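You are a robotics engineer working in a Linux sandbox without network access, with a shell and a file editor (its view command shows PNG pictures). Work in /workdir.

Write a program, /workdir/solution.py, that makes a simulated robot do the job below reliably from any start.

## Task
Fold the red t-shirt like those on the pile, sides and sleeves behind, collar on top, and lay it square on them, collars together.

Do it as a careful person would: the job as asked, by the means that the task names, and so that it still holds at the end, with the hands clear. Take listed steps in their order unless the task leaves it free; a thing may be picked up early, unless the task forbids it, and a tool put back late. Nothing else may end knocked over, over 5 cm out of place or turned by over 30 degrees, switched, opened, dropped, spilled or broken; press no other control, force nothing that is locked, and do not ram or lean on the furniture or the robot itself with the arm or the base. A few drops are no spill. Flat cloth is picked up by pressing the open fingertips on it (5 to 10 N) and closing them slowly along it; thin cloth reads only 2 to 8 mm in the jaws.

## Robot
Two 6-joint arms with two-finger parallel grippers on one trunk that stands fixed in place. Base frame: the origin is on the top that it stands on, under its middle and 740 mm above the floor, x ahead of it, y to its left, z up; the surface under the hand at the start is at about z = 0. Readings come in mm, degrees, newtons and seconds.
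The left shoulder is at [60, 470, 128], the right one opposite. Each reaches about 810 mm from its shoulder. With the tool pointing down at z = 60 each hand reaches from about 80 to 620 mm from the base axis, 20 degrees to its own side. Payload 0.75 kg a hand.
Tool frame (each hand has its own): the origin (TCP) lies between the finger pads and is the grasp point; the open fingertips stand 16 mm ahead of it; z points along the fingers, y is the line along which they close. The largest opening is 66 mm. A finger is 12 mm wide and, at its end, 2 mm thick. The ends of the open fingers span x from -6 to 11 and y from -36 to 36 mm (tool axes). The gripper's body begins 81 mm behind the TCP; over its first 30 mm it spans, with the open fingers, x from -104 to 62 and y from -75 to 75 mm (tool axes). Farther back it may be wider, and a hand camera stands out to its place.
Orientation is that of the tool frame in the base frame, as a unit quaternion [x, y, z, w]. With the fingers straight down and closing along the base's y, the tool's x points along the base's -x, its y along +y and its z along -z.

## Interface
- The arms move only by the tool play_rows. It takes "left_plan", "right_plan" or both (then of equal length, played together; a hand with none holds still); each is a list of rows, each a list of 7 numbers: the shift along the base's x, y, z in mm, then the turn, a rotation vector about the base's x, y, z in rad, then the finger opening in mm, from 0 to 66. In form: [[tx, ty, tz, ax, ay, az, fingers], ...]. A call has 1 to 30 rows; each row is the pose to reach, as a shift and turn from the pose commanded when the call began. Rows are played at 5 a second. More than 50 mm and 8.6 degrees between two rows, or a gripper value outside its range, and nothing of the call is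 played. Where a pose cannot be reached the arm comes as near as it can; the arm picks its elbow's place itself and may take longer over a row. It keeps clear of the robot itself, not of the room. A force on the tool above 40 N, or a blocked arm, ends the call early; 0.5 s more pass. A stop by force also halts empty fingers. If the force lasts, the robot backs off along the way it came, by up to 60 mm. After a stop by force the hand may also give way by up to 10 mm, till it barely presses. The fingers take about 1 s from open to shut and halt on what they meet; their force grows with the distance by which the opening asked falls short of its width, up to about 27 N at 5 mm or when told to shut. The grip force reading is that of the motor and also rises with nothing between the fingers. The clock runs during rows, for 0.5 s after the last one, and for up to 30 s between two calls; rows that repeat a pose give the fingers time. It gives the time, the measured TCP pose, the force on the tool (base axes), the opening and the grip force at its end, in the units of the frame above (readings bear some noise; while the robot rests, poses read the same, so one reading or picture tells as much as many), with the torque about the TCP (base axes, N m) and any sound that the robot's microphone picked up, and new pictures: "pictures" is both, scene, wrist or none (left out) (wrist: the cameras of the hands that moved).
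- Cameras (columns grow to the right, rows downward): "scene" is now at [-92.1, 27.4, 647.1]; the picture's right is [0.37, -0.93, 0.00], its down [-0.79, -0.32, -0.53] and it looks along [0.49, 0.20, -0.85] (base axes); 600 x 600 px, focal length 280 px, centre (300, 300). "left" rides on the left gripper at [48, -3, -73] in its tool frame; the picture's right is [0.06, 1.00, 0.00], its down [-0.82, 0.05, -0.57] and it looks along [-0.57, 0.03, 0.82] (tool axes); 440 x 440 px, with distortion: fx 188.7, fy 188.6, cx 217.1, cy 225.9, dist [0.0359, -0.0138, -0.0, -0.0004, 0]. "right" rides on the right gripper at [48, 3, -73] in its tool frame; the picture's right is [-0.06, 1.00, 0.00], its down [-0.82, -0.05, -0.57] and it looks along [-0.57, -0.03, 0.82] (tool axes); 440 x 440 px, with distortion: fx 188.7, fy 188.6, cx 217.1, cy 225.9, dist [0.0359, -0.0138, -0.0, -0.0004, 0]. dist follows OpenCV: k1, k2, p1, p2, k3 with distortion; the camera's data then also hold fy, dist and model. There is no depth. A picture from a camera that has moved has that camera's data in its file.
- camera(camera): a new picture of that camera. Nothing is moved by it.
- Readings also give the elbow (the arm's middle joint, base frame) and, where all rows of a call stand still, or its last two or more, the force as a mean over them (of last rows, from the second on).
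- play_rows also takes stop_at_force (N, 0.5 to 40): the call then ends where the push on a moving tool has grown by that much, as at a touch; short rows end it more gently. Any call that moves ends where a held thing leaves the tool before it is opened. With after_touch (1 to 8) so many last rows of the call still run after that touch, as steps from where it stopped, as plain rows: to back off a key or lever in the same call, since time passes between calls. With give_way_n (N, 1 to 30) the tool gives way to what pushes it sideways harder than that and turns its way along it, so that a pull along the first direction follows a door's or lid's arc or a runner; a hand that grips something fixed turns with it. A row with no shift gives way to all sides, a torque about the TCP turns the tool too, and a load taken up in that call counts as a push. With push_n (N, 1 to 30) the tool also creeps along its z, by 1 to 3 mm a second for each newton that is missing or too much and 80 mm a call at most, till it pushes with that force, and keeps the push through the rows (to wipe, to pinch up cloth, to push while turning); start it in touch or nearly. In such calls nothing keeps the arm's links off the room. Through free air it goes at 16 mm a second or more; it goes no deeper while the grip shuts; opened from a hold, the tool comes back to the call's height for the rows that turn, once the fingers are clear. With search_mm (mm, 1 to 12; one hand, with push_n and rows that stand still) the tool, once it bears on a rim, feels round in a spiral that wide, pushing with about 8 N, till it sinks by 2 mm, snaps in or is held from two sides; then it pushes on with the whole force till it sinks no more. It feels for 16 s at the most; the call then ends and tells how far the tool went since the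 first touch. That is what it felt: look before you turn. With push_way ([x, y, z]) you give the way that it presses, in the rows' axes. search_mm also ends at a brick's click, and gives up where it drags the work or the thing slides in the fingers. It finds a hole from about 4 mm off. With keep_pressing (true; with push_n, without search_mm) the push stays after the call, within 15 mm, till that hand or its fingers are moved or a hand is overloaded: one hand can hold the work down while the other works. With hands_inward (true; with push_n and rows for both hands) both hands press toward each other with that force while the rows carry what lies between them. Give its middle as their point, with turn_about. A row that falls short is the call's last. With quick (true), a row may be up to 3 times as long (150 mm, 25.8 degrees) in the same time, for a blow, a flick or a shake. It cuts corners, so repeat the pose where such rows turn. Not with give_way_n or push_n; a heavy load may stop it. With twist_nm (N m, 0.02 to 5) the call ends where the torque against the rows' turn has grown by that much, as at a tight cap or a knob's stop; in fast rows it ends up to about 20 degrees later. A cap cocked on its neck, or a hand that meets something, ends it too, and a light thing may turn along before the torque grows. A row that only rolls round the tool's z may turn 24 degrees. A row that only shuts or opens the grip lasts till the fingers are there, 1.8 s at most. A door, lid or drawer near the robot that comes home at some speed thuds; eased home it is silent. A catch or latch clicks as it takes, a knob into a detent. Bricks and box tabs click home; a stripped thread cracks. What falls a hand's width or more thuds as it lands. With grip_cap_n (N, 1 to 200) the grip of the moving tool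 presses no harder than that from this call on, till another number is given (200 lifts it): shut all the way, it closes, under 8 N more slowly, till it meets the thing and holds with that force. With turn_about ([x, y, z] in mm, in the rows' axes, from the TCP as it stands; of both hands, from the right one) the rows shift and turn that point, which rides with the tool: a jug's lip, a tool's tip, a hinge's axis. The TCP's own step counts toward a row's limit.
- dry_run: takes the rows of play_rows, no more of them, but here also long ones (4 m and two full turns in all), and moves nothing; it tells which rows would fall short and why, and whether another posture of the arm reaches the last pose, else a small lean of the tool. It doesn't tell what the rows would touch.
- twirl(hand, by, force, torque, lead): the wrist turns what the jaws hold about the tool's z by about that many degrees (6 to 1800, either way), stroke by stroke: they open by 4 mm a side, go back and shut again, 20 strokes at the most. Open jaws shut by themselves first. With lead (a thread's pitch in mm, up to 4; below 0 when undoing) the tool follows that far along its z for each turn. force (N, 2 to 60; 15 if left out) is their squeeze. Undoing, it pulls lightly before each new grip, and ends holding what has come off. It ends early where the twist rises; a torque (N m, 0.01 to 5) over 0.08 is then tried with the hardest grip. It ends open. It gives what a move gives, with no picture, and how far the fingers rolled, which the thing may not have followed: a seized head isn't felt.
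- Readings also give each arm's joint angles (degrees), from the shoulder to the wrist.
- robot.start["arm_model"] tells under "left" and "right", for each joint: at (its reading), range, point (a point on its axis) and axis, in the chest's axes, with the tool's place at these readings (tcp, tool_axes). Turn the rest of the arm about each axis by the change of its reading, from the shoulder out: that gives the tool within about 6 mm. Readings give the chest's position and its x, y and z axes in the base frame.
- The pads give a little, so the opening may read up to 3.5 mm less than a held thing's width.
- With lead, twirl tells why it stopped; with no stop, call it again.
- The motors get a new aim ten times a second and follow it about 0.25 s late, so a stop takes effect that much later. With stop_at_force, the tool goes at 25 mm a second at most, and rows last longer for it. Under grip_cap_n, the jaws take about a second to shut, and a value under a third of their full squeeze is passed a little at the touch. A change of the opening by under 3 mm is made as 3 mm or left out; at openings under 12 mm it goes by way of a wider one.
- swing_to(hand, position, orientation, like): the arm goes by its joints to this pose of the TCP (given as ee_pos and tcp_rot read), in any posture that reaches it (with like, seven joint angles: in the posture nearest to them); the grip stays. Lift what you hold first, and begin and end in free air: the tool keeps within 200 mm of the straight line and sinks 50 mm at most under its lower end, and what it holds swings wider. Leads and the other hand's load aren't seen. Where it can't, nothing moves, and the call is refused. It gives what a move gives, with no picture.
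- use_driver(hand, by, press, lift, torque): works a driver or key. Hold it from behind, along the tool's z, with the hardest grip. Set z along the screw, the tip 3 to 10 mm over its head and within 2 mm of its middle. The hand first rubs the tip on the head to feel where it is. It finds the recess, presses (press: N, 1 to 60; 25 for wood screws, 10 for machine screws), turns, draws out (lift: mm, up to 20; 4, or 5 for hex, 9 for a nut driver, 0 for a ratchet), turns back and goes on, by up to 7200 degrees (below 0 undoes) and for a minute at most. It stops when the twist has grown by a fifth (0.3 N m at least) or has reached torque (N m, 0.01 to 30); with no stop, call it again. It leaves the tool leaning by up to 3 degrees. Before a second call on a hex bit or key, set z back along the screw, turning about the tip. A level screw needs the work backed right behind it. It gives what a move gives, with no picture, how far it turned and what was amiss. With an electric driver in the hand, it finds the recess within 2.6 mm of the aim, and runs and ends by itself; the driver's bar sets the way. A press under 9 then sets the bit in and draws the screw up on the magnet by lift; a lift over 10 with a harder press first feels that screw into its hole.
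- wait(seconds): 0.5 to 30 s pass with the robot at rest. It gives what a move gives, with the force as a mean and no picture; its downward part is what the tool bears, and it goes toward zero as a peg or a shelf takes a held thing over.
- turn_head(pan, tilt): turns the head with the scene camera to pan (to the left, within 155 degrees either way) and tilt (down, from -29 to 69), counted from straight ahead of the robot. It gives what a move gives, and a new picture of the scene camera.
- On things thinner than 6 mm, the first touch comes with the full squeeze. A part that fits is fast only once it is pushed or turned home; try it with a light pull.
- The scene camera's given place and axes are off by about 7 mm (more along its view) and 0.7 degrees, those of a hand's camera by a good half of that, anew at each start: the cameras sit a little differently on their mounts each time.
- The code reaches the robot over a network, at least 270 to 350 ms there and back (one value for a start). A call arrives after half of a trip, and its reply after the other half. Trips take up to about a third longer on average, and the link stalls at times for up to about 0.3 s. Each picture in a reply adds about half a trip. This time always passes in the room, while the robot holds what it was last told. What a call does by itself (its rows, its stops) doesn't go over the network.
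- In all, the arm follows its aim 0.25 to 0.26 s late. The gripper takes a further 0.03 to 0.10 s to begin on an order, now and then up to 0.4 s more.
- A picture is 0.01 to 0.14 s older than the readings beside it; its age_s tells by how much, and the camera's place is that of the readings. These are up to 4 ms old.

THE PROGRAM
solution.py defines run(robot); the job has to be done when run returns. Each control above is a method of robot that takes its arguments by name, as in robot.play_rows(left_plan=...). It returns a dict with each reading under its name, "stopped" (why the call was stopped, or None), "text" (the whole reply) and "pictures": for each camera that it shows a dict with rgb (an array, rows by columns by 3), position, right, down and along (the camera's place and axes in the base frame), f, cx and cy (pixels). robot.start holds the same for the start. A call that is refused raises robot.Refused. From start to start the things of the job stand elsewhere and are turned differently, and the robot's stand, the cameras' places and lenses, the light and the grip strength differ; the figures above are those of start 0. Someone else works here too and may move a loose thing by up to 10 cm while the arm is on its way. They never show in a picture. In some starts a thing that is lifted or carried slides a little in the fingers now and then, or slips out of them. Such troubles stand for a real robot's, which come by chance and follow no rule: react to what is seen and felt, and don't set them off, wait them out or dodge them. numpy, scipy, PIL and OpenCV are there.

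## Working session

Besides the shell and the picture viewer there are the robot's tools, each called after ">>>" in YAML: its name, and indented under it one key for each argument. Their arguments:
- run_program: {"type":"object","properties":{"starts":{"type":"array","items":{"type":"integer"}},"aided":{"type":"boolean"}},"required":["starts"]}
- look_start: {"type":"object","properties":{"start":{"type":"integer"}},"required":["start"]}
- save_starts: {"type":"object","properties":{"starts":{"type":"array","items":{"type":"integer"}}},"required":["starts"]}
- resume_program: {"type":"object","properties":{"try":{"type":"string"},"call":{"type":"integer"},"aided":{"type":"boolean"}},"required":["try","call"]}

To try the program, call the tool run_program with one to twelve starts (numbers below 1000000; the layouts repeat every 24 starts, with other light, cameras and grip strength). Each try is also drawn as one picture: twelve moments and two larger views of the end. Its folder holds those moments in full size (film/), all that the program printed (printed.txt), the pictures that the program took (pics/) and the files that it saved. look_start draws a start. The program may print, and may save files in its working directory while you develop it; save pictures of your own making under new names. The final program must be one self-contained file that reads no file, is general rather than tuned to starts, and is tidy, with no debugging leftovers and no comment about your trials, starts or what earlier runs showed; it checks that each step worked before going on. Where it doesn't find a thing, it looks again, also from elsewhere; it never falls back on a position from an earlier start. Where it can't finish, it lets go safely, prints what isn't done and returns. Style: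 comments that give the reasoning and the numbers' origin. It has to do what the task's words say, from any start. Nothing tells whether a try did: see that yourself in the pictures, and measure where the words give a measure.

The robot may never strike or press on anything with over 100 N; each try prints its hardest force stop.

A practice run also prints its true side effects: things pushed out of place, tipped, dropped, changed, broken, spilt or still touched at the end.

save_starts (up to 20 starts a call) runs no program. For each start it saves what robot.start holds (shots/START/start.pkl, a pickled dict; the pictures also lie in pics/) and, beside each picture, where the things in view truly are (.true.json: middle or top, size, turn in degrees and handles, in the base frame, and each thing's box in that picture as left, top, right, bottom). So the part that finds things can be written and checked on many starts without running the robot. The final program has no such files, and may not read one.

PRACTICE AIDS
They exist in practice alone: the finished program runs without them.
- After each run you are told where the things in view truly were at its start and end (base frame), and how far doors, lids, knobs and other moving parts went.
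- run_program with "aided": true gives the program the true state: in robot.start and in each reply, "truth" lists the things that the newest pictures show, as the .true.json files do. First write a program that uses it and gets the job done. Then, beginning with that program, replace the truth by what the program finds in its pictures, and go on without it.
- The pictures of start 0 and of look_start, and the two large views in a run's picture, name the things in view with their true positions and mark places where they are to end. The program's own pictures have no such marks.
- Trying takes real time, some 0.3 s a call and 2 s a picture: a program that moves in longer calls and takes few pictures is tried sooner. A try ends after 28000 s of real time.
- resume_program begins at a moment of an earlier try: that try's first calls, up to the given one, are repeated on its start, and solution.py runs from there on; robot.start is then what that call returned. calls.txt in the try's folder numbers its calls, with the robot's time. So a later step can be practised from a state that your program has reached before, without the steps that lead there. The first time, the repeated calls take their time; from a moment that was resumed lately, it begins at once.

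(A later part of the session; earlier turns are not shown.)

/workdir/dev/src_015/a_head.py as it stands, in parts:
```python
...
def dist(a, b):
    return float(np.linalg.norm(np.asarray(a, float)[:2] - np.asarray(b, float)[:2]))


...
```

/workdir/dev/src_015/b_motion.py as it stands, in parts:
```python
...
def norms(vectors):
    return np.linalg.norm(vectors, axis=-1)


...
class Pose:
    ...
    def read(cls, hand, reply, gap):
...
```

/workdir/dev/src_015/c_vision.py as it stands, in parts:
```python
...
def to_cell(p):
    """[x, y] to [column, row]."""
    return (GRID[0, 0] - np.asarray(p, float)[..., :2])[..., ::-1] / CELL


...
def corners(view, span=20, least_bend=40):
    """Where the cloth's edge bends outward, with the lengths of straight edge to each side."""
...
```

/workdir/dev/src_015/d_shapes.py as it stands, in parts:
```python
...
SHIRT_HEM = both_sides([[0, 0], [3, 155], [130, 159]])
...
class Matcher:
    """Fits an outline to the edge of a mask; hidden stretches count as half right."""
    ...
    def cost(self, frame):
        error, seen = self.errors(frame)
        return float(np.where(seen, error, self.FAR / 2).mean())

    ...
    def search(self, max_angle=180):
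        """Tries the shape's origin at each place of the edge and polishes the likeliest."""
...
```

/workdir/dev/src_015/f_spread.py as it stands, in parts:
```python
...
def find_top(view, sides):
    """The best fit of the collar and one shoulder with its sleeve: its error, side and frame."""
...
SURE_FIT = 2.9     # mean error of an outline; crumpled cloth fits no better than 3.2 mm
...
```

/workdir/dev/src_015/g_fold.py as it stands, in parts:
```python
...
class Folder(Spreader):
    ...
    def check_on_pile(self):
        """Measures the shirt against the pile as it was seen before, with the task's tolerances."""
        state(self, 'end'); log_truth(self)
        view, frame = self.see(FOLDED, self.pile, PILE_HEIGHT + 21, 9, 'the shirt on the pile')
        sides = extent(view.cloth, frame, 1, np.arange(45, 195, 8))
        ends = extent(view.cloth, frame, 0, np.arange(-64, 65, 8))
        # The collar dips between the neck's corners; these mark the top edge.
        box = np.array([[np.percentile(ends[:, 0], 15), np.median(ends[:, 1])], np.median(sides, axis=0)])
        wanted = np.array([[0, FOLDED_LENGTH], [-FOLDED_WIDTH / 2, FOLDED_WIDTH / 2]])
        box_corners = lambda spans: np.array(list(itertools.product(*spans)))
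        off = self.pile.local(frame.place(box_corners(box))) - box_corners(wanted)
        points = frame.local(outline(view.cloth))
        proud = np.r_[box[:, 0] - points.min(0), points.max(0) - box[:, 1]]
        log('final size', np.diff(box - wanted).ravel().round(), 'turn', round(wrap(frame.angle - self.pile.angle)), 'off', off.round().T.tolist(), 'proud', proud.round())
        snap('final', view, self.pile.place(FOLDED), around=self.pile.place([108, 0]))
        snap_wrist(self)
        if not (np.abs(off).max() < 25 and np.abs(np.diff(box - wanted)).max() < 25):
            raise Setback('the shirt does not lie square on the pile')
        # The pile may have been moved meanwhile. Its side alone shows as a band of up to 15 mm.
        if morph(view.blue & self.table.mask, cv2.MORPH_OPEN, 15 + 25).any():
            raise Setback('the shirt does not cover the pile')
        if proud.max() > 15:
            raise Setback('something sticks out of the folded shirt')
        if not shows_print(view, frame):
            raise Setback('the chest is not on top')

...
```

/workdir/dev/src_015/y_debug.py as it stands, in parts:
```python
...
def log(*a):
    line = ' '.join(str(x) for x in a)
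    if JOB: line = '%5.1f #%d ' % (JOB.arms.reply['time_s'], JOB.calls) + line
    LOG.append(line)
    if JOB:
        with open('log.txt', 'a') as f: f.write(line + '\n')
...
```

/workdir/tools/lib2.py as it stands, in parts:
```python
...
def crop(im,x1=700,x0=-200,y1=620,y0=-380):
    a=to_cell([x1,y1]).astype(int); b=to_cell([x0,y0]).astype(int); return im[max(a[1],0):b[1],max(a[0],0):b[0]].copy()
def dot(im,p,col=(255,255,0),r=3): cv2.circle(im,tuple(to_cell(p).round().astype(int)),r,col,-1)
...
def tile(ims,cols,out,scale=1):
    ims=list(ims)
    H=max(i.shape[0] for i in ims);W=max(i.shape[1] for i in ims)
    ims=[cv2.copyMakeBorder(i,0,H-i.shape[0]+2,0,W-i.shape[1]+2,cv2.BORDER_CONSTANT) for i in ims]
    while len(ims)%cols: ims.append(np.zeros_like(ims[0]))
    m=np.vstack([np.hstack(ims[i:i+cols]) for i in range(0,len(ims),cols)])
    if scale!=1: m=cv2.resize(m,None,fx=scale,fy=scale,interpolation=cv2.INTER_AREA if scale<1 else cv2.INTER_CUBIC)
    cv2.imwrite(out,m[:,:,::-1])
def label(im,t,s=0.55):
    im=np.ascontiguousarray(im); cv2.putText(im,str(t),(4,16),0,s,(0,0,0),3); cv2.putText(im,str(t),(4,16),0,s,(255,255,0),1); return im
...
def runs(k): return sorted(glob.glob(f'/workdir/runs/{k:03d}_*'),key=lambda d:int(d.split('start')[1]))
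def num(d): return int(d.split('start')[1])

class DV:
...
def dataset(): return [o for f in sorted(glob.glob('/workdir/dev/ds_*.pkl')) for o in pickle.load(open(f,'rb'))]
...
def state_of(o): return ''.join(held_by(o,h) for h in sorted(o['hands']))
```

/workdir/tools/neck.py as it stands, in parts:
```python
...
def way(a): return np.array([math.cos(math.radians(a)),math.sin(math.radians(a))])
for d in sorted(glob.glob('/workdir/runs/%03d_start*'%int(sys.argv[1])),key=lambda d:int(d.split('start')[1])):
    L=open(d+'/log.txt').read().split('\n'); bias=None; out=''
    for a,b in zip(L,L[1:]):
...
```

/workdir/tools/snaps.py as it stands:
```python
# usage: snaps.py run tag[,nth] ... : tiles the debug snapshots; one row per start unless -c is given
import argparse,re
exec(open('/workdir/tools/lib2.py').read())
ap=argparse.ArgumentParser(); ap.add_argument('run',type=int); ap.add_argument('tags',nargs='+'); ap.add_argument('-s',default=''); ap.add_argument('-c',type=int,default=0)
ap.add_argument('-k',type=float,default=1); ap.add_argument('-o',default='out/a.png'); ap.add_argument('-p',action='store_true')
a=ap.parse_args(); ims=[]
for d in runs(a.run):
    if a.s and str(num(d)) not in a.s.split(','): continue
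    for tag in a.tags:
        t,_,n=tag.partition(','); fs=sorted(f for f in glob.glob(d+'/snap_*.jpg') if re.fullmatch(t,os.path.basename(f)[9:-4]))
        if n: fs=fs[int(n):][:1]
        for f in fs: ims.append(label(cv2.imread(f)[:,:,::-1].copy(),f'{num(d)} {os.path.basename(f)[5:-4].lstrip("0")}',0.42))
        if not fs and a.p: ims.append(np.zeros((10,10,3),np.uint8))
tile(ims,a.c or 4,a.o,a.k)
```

```bash
cd /workdir; cat > tools/finals.py <<'EOF'
# usage: finals.py RUN : the true corners and neck of each final in the pile's true frame (down, across)
import re,sys,glob,json,numpy as np,math
def way(a): return np.array([math.cos(math.radians(a)),math.sin(math.radians(a))])
for d in sorted(glob.glob('/workdir/runs/%03d_start*'%int(sys.argv[1])),key=lambda d:int(d.split('start')[1])):
    red=None
    for l in open(d+'/log.txt'):
        if 'placed' in l: placed=l
        if 'final size' in l: print('       ',l[l.find('final'):].strip())
        if 'TRUTH' not in l: continue
        t=json.loads(l[l.find('{'):])
        if t['name'].startswith('red'): red=t
        elif 'blue' in t['name'] and red:
            a=t['yaw']-90; ax=np.array([way(a),way(a+90)]); loc=lambda p:((np.array(p)[...,:2]-t['centre'][:2])@ax.T).round().astype(int)
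            c=loc(red['corners']); c=c[np.lexsort((c[:,1],c[:,0]>0))]
            print(d.split('start')[1].rjust(4),l.split()[0],'corners',c.tolist(),'centre',loc(red['centre']),'neck',loc(red['neck']),'top',red['top_z'],'pile',t['centre'][:2],round(a)%360); red=None
EOF
python3 tools/finals.py 15; grep -h -E 'placed|lifted' runs/015_start*/log.txt | cut -c1-150; grep -n "SHOULDER_CREASE, HEM_CREASE =\|^HEM_HOLD" dev/src_014/*.py
```

```text
   3 172.3 corners [[-96, -96], [-104, 70], [110, -69], [85, 86]] centre [ 8 -1] neck [-102  -38] top 84.0 pile [182.0, -163.0] 178
        final size [-8. -5.] turn 5 off [[10.0, -5.0, 1.0, -14.0], [-8.0, -14.0, 10.0, 4.0]] proud [4. 1. 3. 7.]
   6 163.3 corners [[-107, -97], [-99, 85], [104, -84], [110, 66]] centre [ 7 -6] neck [-109  -19] top 82.0 pile [212.0, -131.0] 202
        final size [ 2. -3.] turn 5 off [[10.0, -6.0, 10.0, -6.0], [-12.0, -16.0, 7.0, 4.0]] proud [ 5. 11.  2.  3.]
   8 235.9 corners [[-107, -91], [-106, 85], [99, -76], [93, 80]] centre [ 3 -2] neck [-114  -16] top 80.0 pile [134.0, -191.0] 199
        final size [ 5. 11.] turn -1 off [[-11.0, -7.0, -6.0, -2.0], [-0.0, 11.0, -5.0, 6.0]] proud [7. 2. 2. 2.]
  12 355.2 corners [[-128, -88], [-121, 67], [107, -82], [99, 75]] centre [  5 -10] neck [-117  -42] top 79.0 pile [58.0, -218.0] 190
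        final size [13.  0.] turn 0 off [[-14.0, -14.0, -2.0, -1.0], [-9.0, -9.0, -9.0, -9.0]] proud [1. 4. 1. 2.]
  15 203.6 corners [[-88, -93], [-84, 93], [110, -84], [107, 76]] centre [16 -5] neck [-96 -16] top 77.0 pile [213.0, -150.0] 189
        final size [-7. -2.] turn 0 off [[10.0, 10.0, 3.0, 3.0], [-3.0, -5.0, -4.0, -6.0]] proud [ 5.  2.  1. 10.]
  16 208.1 corners [[-122, -56], [-98, 91], [105, -84], [98, 62]] centre [11 -6] neck [-109   -7] top 80.0 pile [107.0, -203.0] 152
        final size [ -6. -15.] turn 3 off [[6.0, -3.0, -1.0, -10.0], [-1.0, -17.0, 10.0, -5.0]] proud [ 6.  2.  3. 13.]
  19 177.6 corners [[-114, -72], [-81, 93], [111, -86], [115, 60]] centre [20 -6] neck [-94 -21] top 80.0 pile [63.0, -192.0] 162
        final size [-12.  11.] turn -5 off [[7.0, 25.0, -6.0, 12.0], [0.0, 10.0, -19.0, -9.0]] proud [8. 9. 4. 1.]
  22 170.2 corners [[-109, -96], [-124, 100], [97, -65], [85, 85]] centre [-6 10] neck [-120  -18] top 78.0 pile [93.0, -181.0] 176
        final size [125.  -8.] turn 7 off [[1.0, -21.0, 123.0, 102.0], [2.0, -8.0, 46.0, 36.0]] proud [   6.    5. -125.   11.]
  25 332.2 corners [[-75, -90], [-74, 96], [99, -87], [114, 60]] centre [18 -2] neck [-83  -8] top 83.0 pile [118.0, -197.0] 191
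        final size [-17.  -5.] turn -6 off [[10.0, 27.0, -8.0, 9.0], [13.0, 7.0, -7.0, -12.0]] proud [ 1. 13.  2.  5.]
172.3 #49 lifted real 1741 l [ 175. -143.  243.] F[-1. -0.  2.] w5.3/26.3 r [ 183. -263.  244.] F[4. 6. 6.] w3.4/27.1 [[163, -185, 43], [169, -273, 49
258.1 #75 lifted real 3175 l [ 144. -150.  181.] F[-0.  1.  2.] w3.5/26.9 r [ 152. -269.  182.] F[1. 5. 5.] w7.2/3.7 [[137, -133, 56], [157, -275, 43]
344.9 #102 lifted real 4005 l [ 136. -141.  248.] F[ 0. 14. -7.] w5.8/25.0 r [ 158. -260.  251.] F[3. 9. 5.] w5.3/25.2 [[131, -158, 63], [154, -233, 8
350.2 #104 placed 182 193 real 4095 l [ -51. -178.   65.] F[1. 5. 5.] w5.3/25.3 r [ -31. -293.   61.] F[2. 2. 4.] w4.8/25.3 [[95, -146, 53], [107, -23
194.0 #58 lifted real 2091 l [284. -72. 244.] F[-8. 13. -8.] w6.4/26.1 r [ 312. -199.  244.] F[ 8. 10.  5.] w4.5/26.1 [[283, -93, 59], [301, -134, 60]
199.2 #60 placed 180 192 real 2190 l [ 103. -108.   59.] F[-0. -4.  6.] w6.4/26.1 r [ 128. -238.   59.] F[-1.  1.  5.] w4.2/25.6 [[271, -92, 50], [282
198.3 #60 lifted real 2173 l [ 220. -174.  242.] F[-5. 19. -9.] w3.6/32.9 r [ 165. -289.  248.] F[5. 9. 5.] w5.0/33.3 [[198, -213, 60], [173, -265, 67
203.5 #62 placed 181 192 real 2266 l [ 62. -83.  70.] F[-1. 16. -2.] w3.6/32.9 r [  -1. -199.   59.] F[ 4. -7.  2.] w5.0/32.8 [[183, -194, 47], [151, 
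167.2 #49 lifted real 1703 l [ 174. -153.  242.] F[ 1. -7.  5.] w7.6/9.5 r [ 137. -281.  254.] F[3. 6. 6.] w2.2/32.8 [[145, -198, 73], [123, -250, 83]
172.7 #51 placed 180 191 real 1797 l [ -2. -99.  63.] F[0. 3. 3.] w7.6/8.8 r [ -42. -227.   59.] F[ 6. -5.  2.] w2.1/32.7 [[135, -158, 49], [99, -249,
159.8 #49 lifted real 1636 l [ 200. -110.  256.] F[-1.  9. -2.] w2.8/33.4 r [ 199. -228.  257.] F[4. 8. 4.] w5.5/32.7 [[194, -160, 66], [189, -232, 88
165.5 #51 placed 190 196 real 1740 l [   3. -103.   58.] F[ 0. -2.  4.] w2.5/32.8 r [   2. -221.   61.] F[ 2. -2.  3.] w5.3/32.9 [[177, -146, 46], [15
322.1 #89 lifted real 3252 l [ 187. -122.  238.] F[-2. 11. -6.] w6.1/31.4 r [ 215. -246.  240.] F[6. 8. 5.] w5.1/31.1 [[193, -167, 49], [198, -218, 47
327.3 #91 placed 173 188 real 3343 l [  14. -160.   66.] F[0. 1. 7.] w6.1/31.2 r [  36. -276.   62.] F[-2.  1.  5.] w5.1/30.9 [[185, -154, 50], [179, 
162.4 #49 lifted real 1660 l [ 281. -105.  244.] F[ -8.  19. -11.] w4.9/33.0 r [ 283. -229.  248.] F[8. 8. 6.] w4.9/32.5 [[264, -150, 43], [270, -218,
167.8 #51 placed 182 193 real 1760 l [  98. -102.   59.] F[ 2. 13.  2.] w4.9/33.1 r [  93. -226.   60.] F[-1.  3.  6.] w4.7/33.4 [[249, -125, 43], [23
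153.4 #49 lifted real 1504 l [293. -37. 252.] F[ 3. -4.  6.] w2.8/28.0 r [ 325. -151.  247.] F[11.  8.  5.] w3.5/28.2 [[275, -39, 47], [314, -146, 89]
158.8 #51 placed 186 195 real 1587 l [109. -85.  60.] F[ 0. -0.  5.] w2.8/27.7 r [ 138. -199.   62.] F[-1.  2.  6.] w3.5/27.8 [[221, -26, 50], [268, -
225.7 #66 lifted real 2503 l [218. -95. 255.] F[ 1. -3.  3.] w3.2/25.4 r [ 263. -211.  252.] F[8. 8. 4.] w5.2/25.0 [[185, -85, 51], [232, -197, 77], [
231.1 #68 placed 188 195 real 2589 l [  38. -162.   58.] F[0. 0. 5.] w3.1/25.2 r [  80. -275.   63.] F[-1.  1.  5.] w4.9/24.6 [[176, -89, 44], [206, -
dev/src_014/d_shapes.py:22:SHOULDER_CREASE, HEM_CREASE = 90, 78
dev/src_014/f_spread.py:56:HEM_HOLD, SHOULDER_HOLD = np.array([LENGTH - 18, -HEM_CREASE - 3]), np.array([50, -SHOULDER_CREASE - 7])
```

```bash
cd /workdir; python3 tools/snaps.py 15 'rawlifted,0' 'final,0' -s 3,8,15,19,22,25 -c 6 -k 1.1 -o out/a.png
```

```text
(no output)
```

View /workdir/out/a.png

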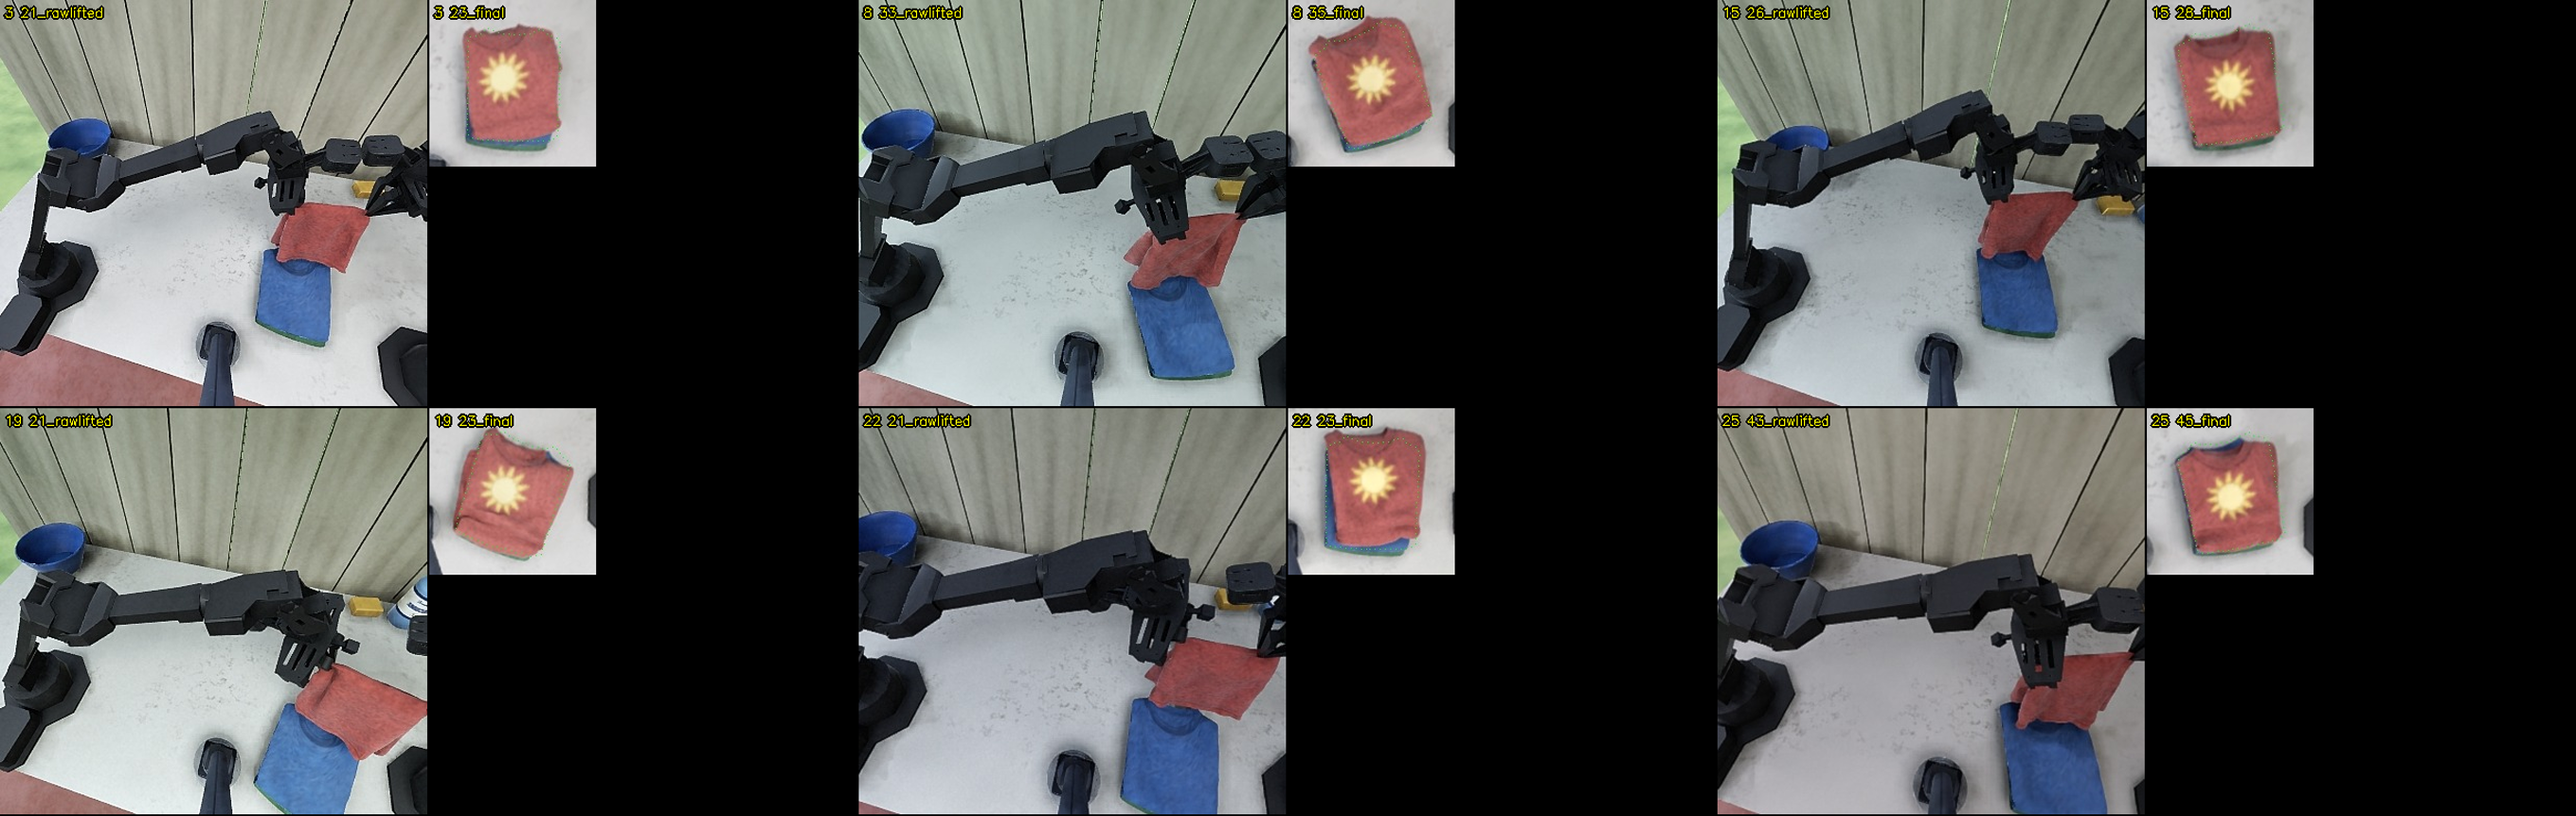

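```bash
cd /workdir; grep -h -E 'see the shirt|final' runs/014_start*/log.txt | cut -c1-220; python3 - <<'EOF'
exec(open('/workdir/tools/lib2.py').read())
ims=[]
for r in (14,15):
  for d in runs(r):
    for t in ('the_half_fold','final'):
        fs=sorted(glob.glob(d+'/snap_*_%s.jpg'%t))
        if t=='final':
            for f in fs[:1]: ims.append(label(cv2.resize(cv2.imread(f)[:,:,::-1],None,fx=2,fy=2,interpolation=cv2.INTER_CUBIC),f'{r}/{num(d)}',0.5))
tile(ims,5,'out/a.png',1)
EOF
```

```text
  0.0 #0 {'firm': 0, 'final_lean': 35, 'bite': 30, 'fold_gap': 44}
164.0 #54 final [[-100.0, -94.0, -84.0], [107.0, 99.0, 85.0]] [[4.0, -6.0, -10.0], [203.0, 205.0, 193.0]]
  0.0 #0 {'firm': 200, 'final_lean': 50, 'bite': 30, 'fold_gap': 44}
  0.0 #0 {'firm': 30, 'final_lean': 35, 'bite': 30, 'fold_gap': 44}
183.8 #60 final [[-110.0, -93.0, -88.0], [111.0, 104.0, 103.0]] [[-9.0, -4.0, -10.0], [201.0, 205.0, 199.0]]
  0.0 #0 {'firm': 0, 'final_lean': 50, 'bite': 30, 'fold_gap': 44}
  0.0 #0 {'firm': 30, 'final_lean': 35, 'bite': 24, 'fold_gap': 38}
169.9 #54 final [[-86.0, -87.0, -78.0], [120.0, 110.0, 99.0]] [[-15.0, 0.0, -1.0], [187.0, 195.0, 196.0]]
  0.0 #0 {'firm': 30, 'final_lean': 50, 'bite': 24, 'fold_gap': 38}
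  0.0 #0 {'firm': 30, 'final_lean': 35, 'bite': 30, 'fold_gap': 44}
174.0 #56 final [[-100.0, -100.0, -96.0], [103.0, 96.0, 91.0]] [[8.0, 17.0, 16.0], [218.0, 222.0, 217.0]]
  0.0 #0 {'firm': 30, 'final_lean': 50, 'bite': 24, 'fold_gap': 38}
  0.0 #0 {'firm': 0, 'final_lean': 50, 'bite': 24, 'fold_gap': 38}
  0.0 #0 {'firm': 30, 'final_lean': 50, 'bite': 30, 'fold_gap': 44}
169.9 #55 final [[-86.0, -89.0, -97.0], [92.0, 76.0, 68.0]] [[-3.0, 4.0, -4.0], [197.0, 203.0, 194.0]]
  0.0 #0 {'firm': 30, 'final_lean': 50, 'bite': 30, 'fold_gap': 44}
  0.0 #0 {'firm': 200, 'final_lean': 50, 'bite': 24, 'fold_gap': 38}
```

View /workdir/out/a.png

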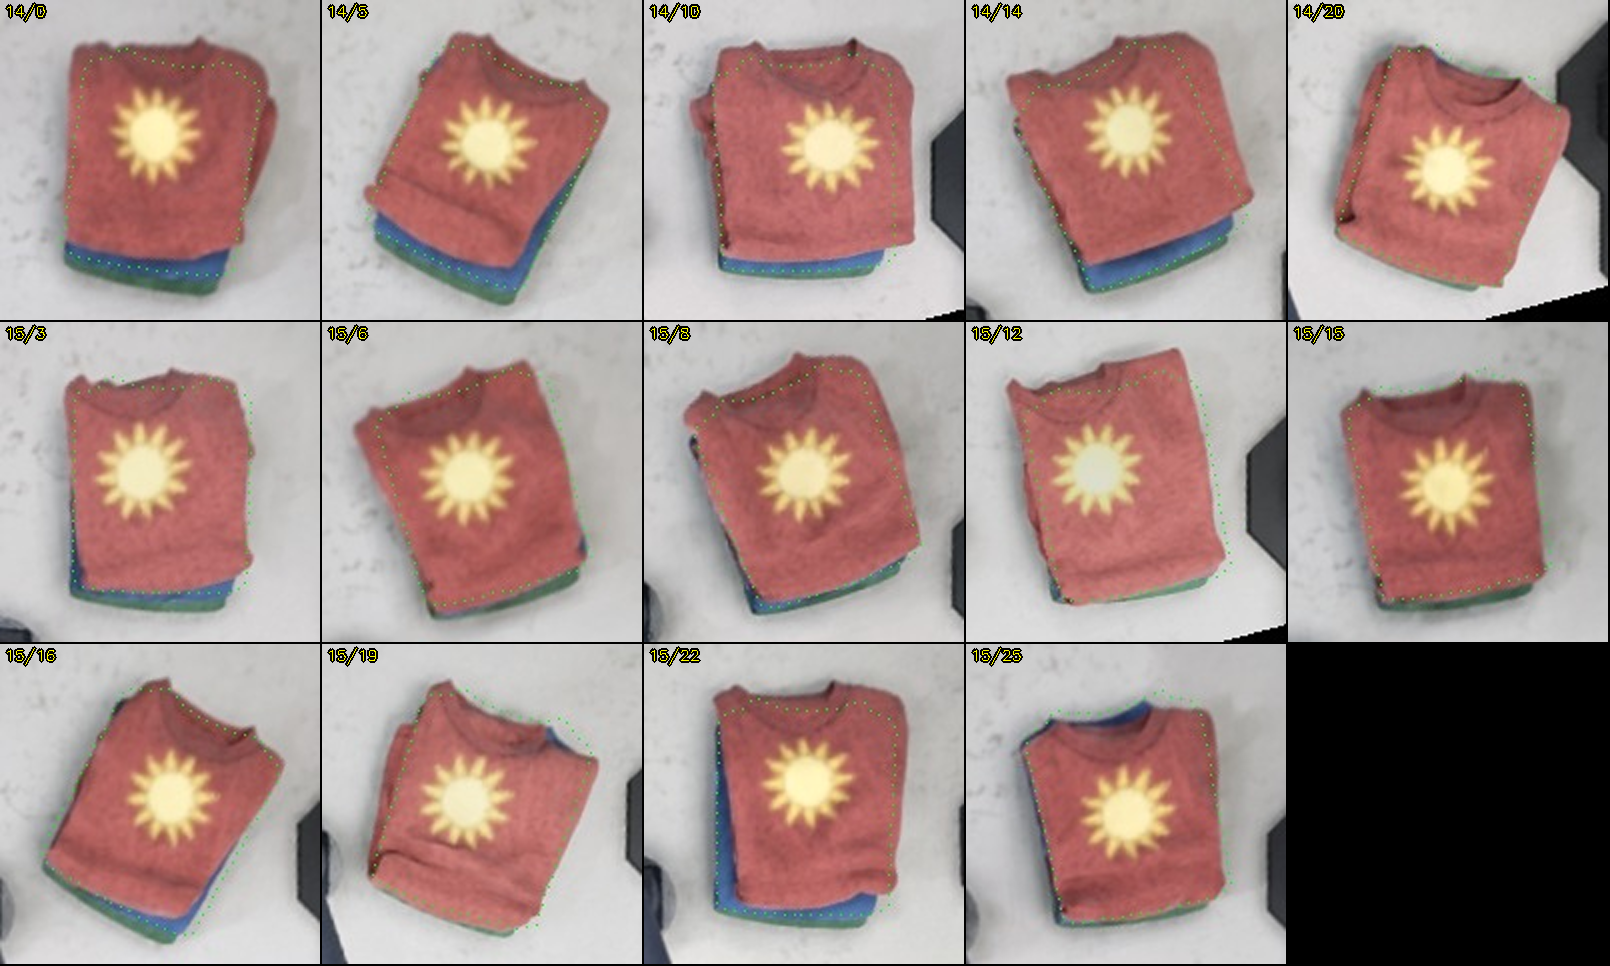

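```bash
cd /workdir; cat tools/opens.py; cat tools/lib2.py | head -60; cat tools/dataset.py; ls dev; for s in 3 6 8 15 16 19 21 22 25 11 12 13; do echo "== $s: $(grep -E 'ATTEMPT|tips|SETBACK| hem | top |WRONG|final size' runs/015_start$s/log.txt | sed -E 's/^ *[0-9.]+ #[0-9]+ //; s/\[[^]]*\. [^]]*\] -?[0-9]+ //; s/ATTEMPT ([0-9]).*/\n   A\1/; s/final size.*/FINAL/' | tr '\n' ';' | sed 's/;;/\n/g' | cut -c1-900)"; done
```

```text
# rows: for each trail that was followed by lay_away: trail, right pinch, hem snaps
exec(open('/workdir/tools/lib2.py').read())
import re
k=int(sys.argv[1]); want=sys.argv[2] if len(sys.argv)>2 else 'bad'; lo=int(sys.argv[3]) if len(sys.argv)>3 else 0; n=int(sys.argv[4]) if len(sys.argv)>4 else 12
rows=[]
for d in runs(k):
    L=open(d+'/log.txt').read().split('\n')
    sn=sorted(glob.glob(d+'/snap_*.jpg')); tag=lambda f:os.path.basename(f)[9:-4]
    it={t:iter([f for f in sn if tag(f)==t]) for t in ('trail','hem')}
    cur=None
    for l in L:
        w=l.split()
        if len(w)<3: continue
        if w[2]=='tips': cur=dict(n=num(d),t=w[0],ims=[next(it['trail'])],d=l.split('tips')[1],fits=[],own=own)
        elif w[2]=='trailed': own=l
        elif w[2]=='hem' and cur:
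            cur['ims'].append(next(it['hem'])); cur['fits'].append(w[-1])
            if float(w[-1])<3.4 and abs(float(w[-2]))<25: cur['ok']=True; rows.append(cur); cur=None
        elif w[2]=='away' and cur: cur['away']=l
        elif 'did not open' in l and cur: cur['ok']=False; rows.append(cur); cur=None
rows=[r for r in rows if r['ok']==(want=='good')][lo:lo+n]
ims=[]
for r in rows:
    print(r['n'],r['t'],r['d'],r['fits'],re.sub(r'real \d+|F\[[^]]*\]','',r['away'])[10:])
    a=[cv2.imread(f)[:,:,::-1].copy() for f in (r['ims'][0],r['ims'][1],r['ims'][-1])]
    ims+= [label(a[0],'%d@%s'%(r['n'],r['t']),0.7),a[1],a[2]]
tile(ims,6,'/workdir/out/a.png',0.75)
import json,glob,sys,os,pickle
def log(*a): print(*a)
for _f in sorted(glob.glob('/workdir/src/[a-y]_*.py')): exec(compile(open(_f).read(),_f,'exec'))
def load(f):
    f=f[:-4] if f.endswith('.png') else f
    c=json.load(open(f+'.json')); c['rgb']=cv2.imread(f+'.png')[:,:,::-1].copy()
    return c
def show(v,crop=(700,-200,620,-380),edge=True):
    im=np.clip(v.rgb*200,0,255).astype(np.uint8); im[~v.seen]=0
    im[~v.known]=(im[~v.known]*0.6+np.array([0,50,0])).astype(np.uint8)
    if edge and v.cloth is not None:
        cs=cv2.findContours(v.cloth.astype(np.uint8),cv2.RETR_LIST,cv2.CHAIN_APPROX_NONE)[0]; cv2.drawContours(im,cs,-1,(0,255,255),1)
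    return im
def crop(im,x1=700,x0=-200,y1=620,y0=-380):
    a=to_cell([x1,y1]).astype(int); b=to_cell([x0,y0]).astype(int); return im[max(a[1],0):b[1],max(a[0],0):b[0]].copy()
def dot(im,p,col=(255,255,0),r=3): cv2.circle(im,tuple(to_cell(p).round().astype(int)),r,col,-1)
def line(im,P,col=(0,255,0),closed=False): cv2.polylines(im,[np.round(16*to_cell(np.array(P,float))).astype(np.int32)],closed,col,1,cv2.LINE_AA,4)
def tile(ims,cols,out,scale=1):
    ims=list(ims)
    H=max(i.shape[0] for i in ims);W=max(i.shape[1] for i in ims)
    ims=[cv2.copyMakeBorder(i,0,H-i.shape[0]+2,0,W-i.shape[1]+2,cv2.BORDER_CONSTANT) for i in ims]
    while len(ims)%cols: ims.append(np.zeros_like(ims[0]))
    m=np.vstack([np.hstack(ims[i:i+cols]) for i in range(0,len(ims),cols)])
    if scale!=1: m=cv2.resize(m,None,fx=scale,fy=scale,interpolation=cv2.INTER_AREA if scale<1 else cv2.INTER_CUBIC)
    cv2.imwrite(out,m[:,:,::-1])
def label(im,t,s=0.55):
    im=np.ascontiguousarray(im); cv2.putText(im,str(t),(4,16),0,s,(0,0,0),3); cv2.putText(im,str(t),(4,16),0,s,(255,255,0),1); return im
def truth_of(n):
    T={}
    for m in [k for k in map(int,os.listdir('/workdir/shots')) if k%24==n%24]:
        for g in glob.glob(f'/workdir/shots/{m}/pics/*.true.json'):
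            for t in json.load(open(g))['things']: T[t['name']]=t
    return T
def runs(k): return sorted(glob.glob(f'/workdir/runs/{k:03d}_*'),key=lambda d:int(d.split('start')[1]))
def num(d): return int(d.split('start')[1])

class DV:
    def __init__(s,o):
        u=lambda a:np.unpackbits(a)[:GRID_X.size].reshape(GRID_X.shape)>0
        s.cloth,s.known,s.yellow=u(o['cloth']),u(o['known']),u(o['yellow']); s.jpg=o['jpg']
    def im(s): return cv2.imdecode(s.jpg,1)
def dataset(): return [o for f in sorted(glob.glob('/workdir/dev/ds_*.pkl')) for o in pickle.load(open(f,'rb'))]
def held_by(o,h):
    d=np.linalg.norm(o['own']-o['hands'][h],axis=1); k=int(np.argmin(d))
    return 'abBA'[k] if d[k]<60 else 'n' if np.linalg.norm(o['neck']-o['hands'][h])<95 else '?'
def state_of(o): return ''.join(held_by(o,h) for h in sorted(o['hands']))
# collects trail / away views with truth into dev/ds_RUN.pkl
exec(open('/workdir/tools/lib2.py').read())
import re
k=int(sys.argv[1]); out=[]
for d in runs(k):
    if not os.path.exists(d+'/log.txt'): continue
    L=open(d+'/log.txt').read().split('\n')
    sn=sorted(glob.glob(d+'/snap_*.jpg')); tag=lambda f:os.path.basename(f)[9:-4]
    sc=sorted(glob.glob(d+'/pics/*_scene.png'))
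    if len(sc)<3: continue
    table=Table(View(load(sc[1])))
    P=np.dstack([GRID,np.full(GRID_X.shape,3.)]); P=_crop(P,620,20,540,-200)[::4,::4]
    small=[]
    for f in sc:
        c=load(f); px=project(c,P)[0].astype(np.float32); im=cv2.remap(c['rgb'],px[...,0],px[...,1],1).astype(float)+3
        small.append((im[...,1]<0.69*im[...,0])&(im[...,2]<0.69*im[...,0]))
    it={t:iter([f for f in sn if tag(f)==t]) for t in ('trail','hem')}
    for i,l in enumerate(L):
        w=l.split()
        if len(w)<3 or w[2] not in('trailed','away'): continue
        nxt=L[i+1]
        if 'SETBACK' in nxt: continue
        try: f=next(it['trail' if w[2]=='trailed' else 'hem'])
        except StopIteration: continue
        im=(cv2.imread(f)[::4,::4,::-1]/200.)**1.25+0.01; m=(im[...,1]<0.69*im[...,0])&(im[...,2]<0.69*im[...,0])
        j=int(np.argmin([(s^m).sum() for s in small]))
        t=re.search(r'(\[\[.*\]\]) (\[[^]]*\])',l)
        if not t: continue
        hands={h:np.array(p.replace('.',' ').split(),float) for h,p in re.findall(r' ([lr]) \[([^]]*)\]',l)}
        v=View(load(sc[j]),3,table)
        out.append(dict(name='%d/%d@%s'%(k,num(d),w[0]),kind=w[2],file=sc[j],table=(table.near,table.far),own=np.array(eval(t.group(1)),float),neck=np.array(eval(t.group(2))),hands=hands,
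                        cloth=np.packbits(v.cloth),known=np.packbits(v.known),yellow=np.packbits(v.yellow),jpg=cv2.imencode('.jpg',_draw(v))[1],miss=int((small[j]^m).sum())))
pickle.dump(out,open('/workdir/dev/ds_%d.pkl'%k,'wb')); print(k,len(out),sorted(o['miss'] for o in out)[-4:])
base0.py
base1.py
ds_11.pkl
ds_12.pkl
ds_14.pkl
ds_15.pkl
exp1.py
exp2.py
exp3.py
src_008
src_010
src_011
src_012
src_014
src_015
vis1.py
== 3: ;   A0;top -1 6.5;tips [405, 385, 406];hem 2.3;top 1 1.2;FINAL;SETBACK the shirt does not cover the pile
   A1;top -1 6.9;tips [331, 316, 332];tips [402, 421];hem 5.6;top 1 4.3;hem 6.4;top -1 3.7;SETBACK the shirt did not open
   A2;top -1 3.9;tips [423, 419, 429];hem 6.3;top 1 2.4;hem 2.4;top 1 1.6;
== 6: ;   A0;top 1 5.6;tips [403, 386, 404];hem 1.9;top 1 1.1;FINAL;SETBACK the shirt does not cover the pile
   A1;top 1 6.9;tips [196];SETBACK the cloth is not where it was seen
   A2;top 1 3.9;tips [428, 430];hem 5.5;top 1 3.4;hem 5.6;top 1 3.0;SETBACK the shirt did not open
   A3;top -1 4.7;SETBACK the fingers shut on nothing
   A4;top -1 6.4;tips [428, 429];hem 4.9;top -1 1.6;hem 1.9;top 1 4.6;top 1 2.3;WRONG WAY UP;tips [456, 456];hem 6.4;top -1 2.4;hem 1.7;
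== 8: ;   A0;top 1 6.5;tips [396, 396];hem 5.9;top -1 4.6;hem 3.5;top 1 5.5;SETBACK the shirt did not open
   A1;top -1 4.2;tips [434, 410, 438];hem 6.0;top 1 2.3;hem 1.5;top 1 1.1;FINAL;SETBACK the shirt does not cover the pile
   A2;top -1 6.3;tips [315, 316];tips [428, 431];hem 5.9;top 1 2.5;hem 2.0;top 1 4.9;top 1 2.2;WRONG WAY UP;tips [459, 459];hem 6.1;top -1 1.5;hem 3.0;
== 15: ;   A0;top 1 6.4;tips [399, 379, 406];hem 6.0;top -1 1.7;hem 2.5;top 1 4.5;top 1 4.7;top 1 3.2;FINAL;SETBACK the shirt does not cover the pile
   A1;top 1 7.2;tips [188];SETBACK the cloth is not where it was seen
   A2;top 1 5.2;tips [469, 464, 472];hem 5.7;top 1 1.8;SETBACK the hands were held up
   A3;top -1 7.4;tips [199, 198, 200];tips [144, 159];tips [362, 334, 363];tips [422, 416, 402, 422];hem 5.9;top -1 1.0;hem 2.0;
== 16: ;   A0;top 1 6.2;tips [205, 193, 170, 205];tips [316, 317];tips [433, 415, 433];hem 2.5;top 1 1.3;FINAL;SETBACK the shirt does not cover the pile
   A1;top 1 4.8;tips [157, 155, 192];tips [393, 393];hem 5.8;top 1 4.1;hem 6.0;top 1 4.1;SETBACK the shirt did not open
   A2;top -1 5.9;tips [453, 453];hem 6.4;top -1 3.3;hem 6.4;top -1 3.4;SETBACK the shirt did not open
   A3;top -1 3.2;tips [443, 443];hem 6.8;top -1 3.2;hem 6.5;top -1 3.0;SETBACK the shirt did not open
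   A4;top -1 3.0;tips [437, 438];
== 19: ;   A0;top -1 6.5;tips [430, 430];hem 1.6;top 1 1.8;FINAL;SETBACK the shirt does not lie square on the pile
   A1;top 1 5.4;tips [377, 377];tips [403, 377, 411];hem 5.6;top 1 3.9;hem 6.1;top 1 3.3;SETBACK the shirt did not open
   A2;top 1 3.9;tips [385, 379, 398];hem 6.0;top 1 2.1;hem 4.2;top -1 4.8;hem 3.6;top 1 4.7;SETBACK the shirt did not open
   A3;top 1 3.9;tips [422, 418, 422];hem 7.5;top -1 4.1;hem 6.6;top -1 4.0;SETBACK the shirt did not open
   A4;top -1 3.8;tips [415, 404, 379, 415];hem 1.3;
== 21: ;   A0;top 1 6.1;tips [421, 383, 421];hem 2.3;top 1 1.6;SETBACK the first side is folded askew
   A1;top 1 2.1;SETBACK the cloth slipped out
   A2;top 1 1.5;tips [381, 380, 353, 386];tips [393, 386, 405];hem 7.3;top 1 4.5;hem 6.7;top -1 3.8;SETBACK the shirt did not open
   A3;top -1 4.2;tips [394];hem 6.9;top 1 3.9;hem 5.6;top -1 4.1;SETBACK the shirt did not open
   A4;top 1 3.3;tips [473, 473];hem 6.1;top 1 3.7;hem 6.0;top -1 2.0;hem 2.0;top 1 2.4;WRONG WAY UP;tips [440, 440];hem 5.7;top -1 1.5;hem 2.6;top 1 1.3;
== 22: ;   A0;top 1 7.0;tips [404, 396, 405];hem 1.6;top 1 2.2;FINAL;SETBACK the shirt does not lie square on the pile
   A1;top 1 6.0;tips [204, 205];tips [396, 393, 396];hem 7.3;top -1 4.3;hem 7.2;top 1 4.0;SETBACK the shirt did not open
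   A2;top 1 5.3;tips [443, 428, 450];hem 4.1;top 1 4.3;hem 4.0;top 1 4.4;SETBACK the shirt did not open
   A3;top -1 5.7;tips [356, 346, 359];tips [403, 369, 404];hem 6.7;top 1 4.9;hem 7.1;top 1 4.6;SETBACK the shirt did not open
   A4;top -1 5.4;tips [432, 418, 415, 432];hem 5.7;top 1 1.2;hem 2.0;
== 25: ;   A0;top 1 6.9;tips [414];hem 5.2;top -1 4.0;hem 6.3;top -1 3.4;SETBACK the shirt did not open
   A1;top -1 3.4;tips [447, 447];hem 5.7;top -1 1.2;hem 1.6;top 1 1.1;WRONG WAY UP;tips [434, 447];hem 6.0;top -1 1.7;hem 1.6;top 1 2.2;FINAL;SETBACK the shirt does not lie square on the pile
   A2;top -1 5.8;tips [248, 248];tips [430, 407, 433];hem 6.4;top 1 2.3;
== 11: ;   A0;top -1 7.5;tips [390, 383, 371, 391];hem 2.2;top 1 1.4;SETBACK in step the hands were held up;SETBACK in step the fingers shut on nothing;SETBACK in step the hands were held up;SETBACK the hands were held up
   A1;top 1 5.0;tips [304, 304];tips [440, 442];hem 5.8;top 1 1.1;hem 3.2;top 1 4.6;top 1 1.6;WRONG WAY UP;tips [469, 470];hem 5.7;top -1 1.3;
== 12: ;   A0;top 1 7.1;tips [407, 391, 409];hem 1.9;top 1 2.1;SETBACK the sides are not folded to the width of the pile
   A1;top -1 5.6;tips [418, 419];hem 6.2;top 1 2.8;hem 5.4;top 1 4.7;hem 5.1;top -1 4.6;SETBACK the shirt did not open
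   A2;top -1 5.2;tips [424, 424];hem 1.3;top 1 0.9;FINAL;SETBACK the shirt does not cover the pile
   A3;top -1 4.9;tips [348, 348];tips [428, 402, 430];
== 13: ;   A0;top 1 6.0;tips [401, 388, 408];hem 1.2;top 1 1.7;SETBACK the sides are not folded to the width of the pile
   A1;top 1 6.4;tips [407, 394, 371, 407];hem 5.0;top -1 4.5;hem 5.2;top -1 4.8;SETBACK the shirt did not open
   A2;top -1 3.6;tips [398, 395, 379, 361, 399];hem 6.1;top -1 1.4;hem 1.7;top 1 4.2;top 1 1.8;WRONG WAY UP;tips [462, 462];hem 5.6;top -1 1.2;hem 1.2;top 1 4.8;top 1 1.5;SETBACK the first side is folded askew
   A3;top 1 2.2;tips [448, 448];hem 6.2;top -1 1.8;hem 3.6;top 1 4.1;
```

```bash
cd /workdir; cat > tools/ds_policy.py <<'EOF'
exec(open('/workdir/tools/lib2.py').read())
def log(*a): pass
def snap(*a,**k): pass
ims=[]
for o in dataset():
    if o['kind']!='away' or not o['name'].startswith(('15','14')): continue
    v=DV(o); m=Matcher(v.cloth,v.known,SHIRT_HEM); f=m.search(35); hem=m.cost(f) if f else 9
    if hem<3.4 and abs(f.angle)<25: continue
    e,side,top=find_top(v,(1,-1))
    if e<SURE_FIT: continue
    hands=[p[:2] for p in o['hands'].values()]
    cs=[c for c in corners(v) if min(dist(c.point,h) for h in hands)>120]
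    im=v.im(); txt='%s %s h%.1f t%.1f'%(o['name'],state_of(o),hem,e)
    if cs:
        c=min(cs,key=lambda c:c.point[0]); d=norms(o['own'][:,:2]-c.point); k=np.argmin(d)
        dot(im,c.point,(0,255,255) if min(c.sides)<118 else (0,0,255),4)
        t2='%s %d %s b%d'%('abBA'[k],d[k],c.sides,c.bend)
    else: t2='none'
    for k,p in enumerate(o['own']): cv2.putText(im,'abBA'[k],tuple(to_cell(p).astype(int)),0,0.5,(255,255,255),1)
    im=crop(im,580,40,480,-120); label(im,txt,0.42); cv2.putText(im,t2,(4,260),0,0.5,(0,0,0),1); ims.append(im)
print(len(ims)); tile(ims[:48],8,'out/a.png',0.85)
EOF
python3 tools/ds_policy.py
```

```text
63
```

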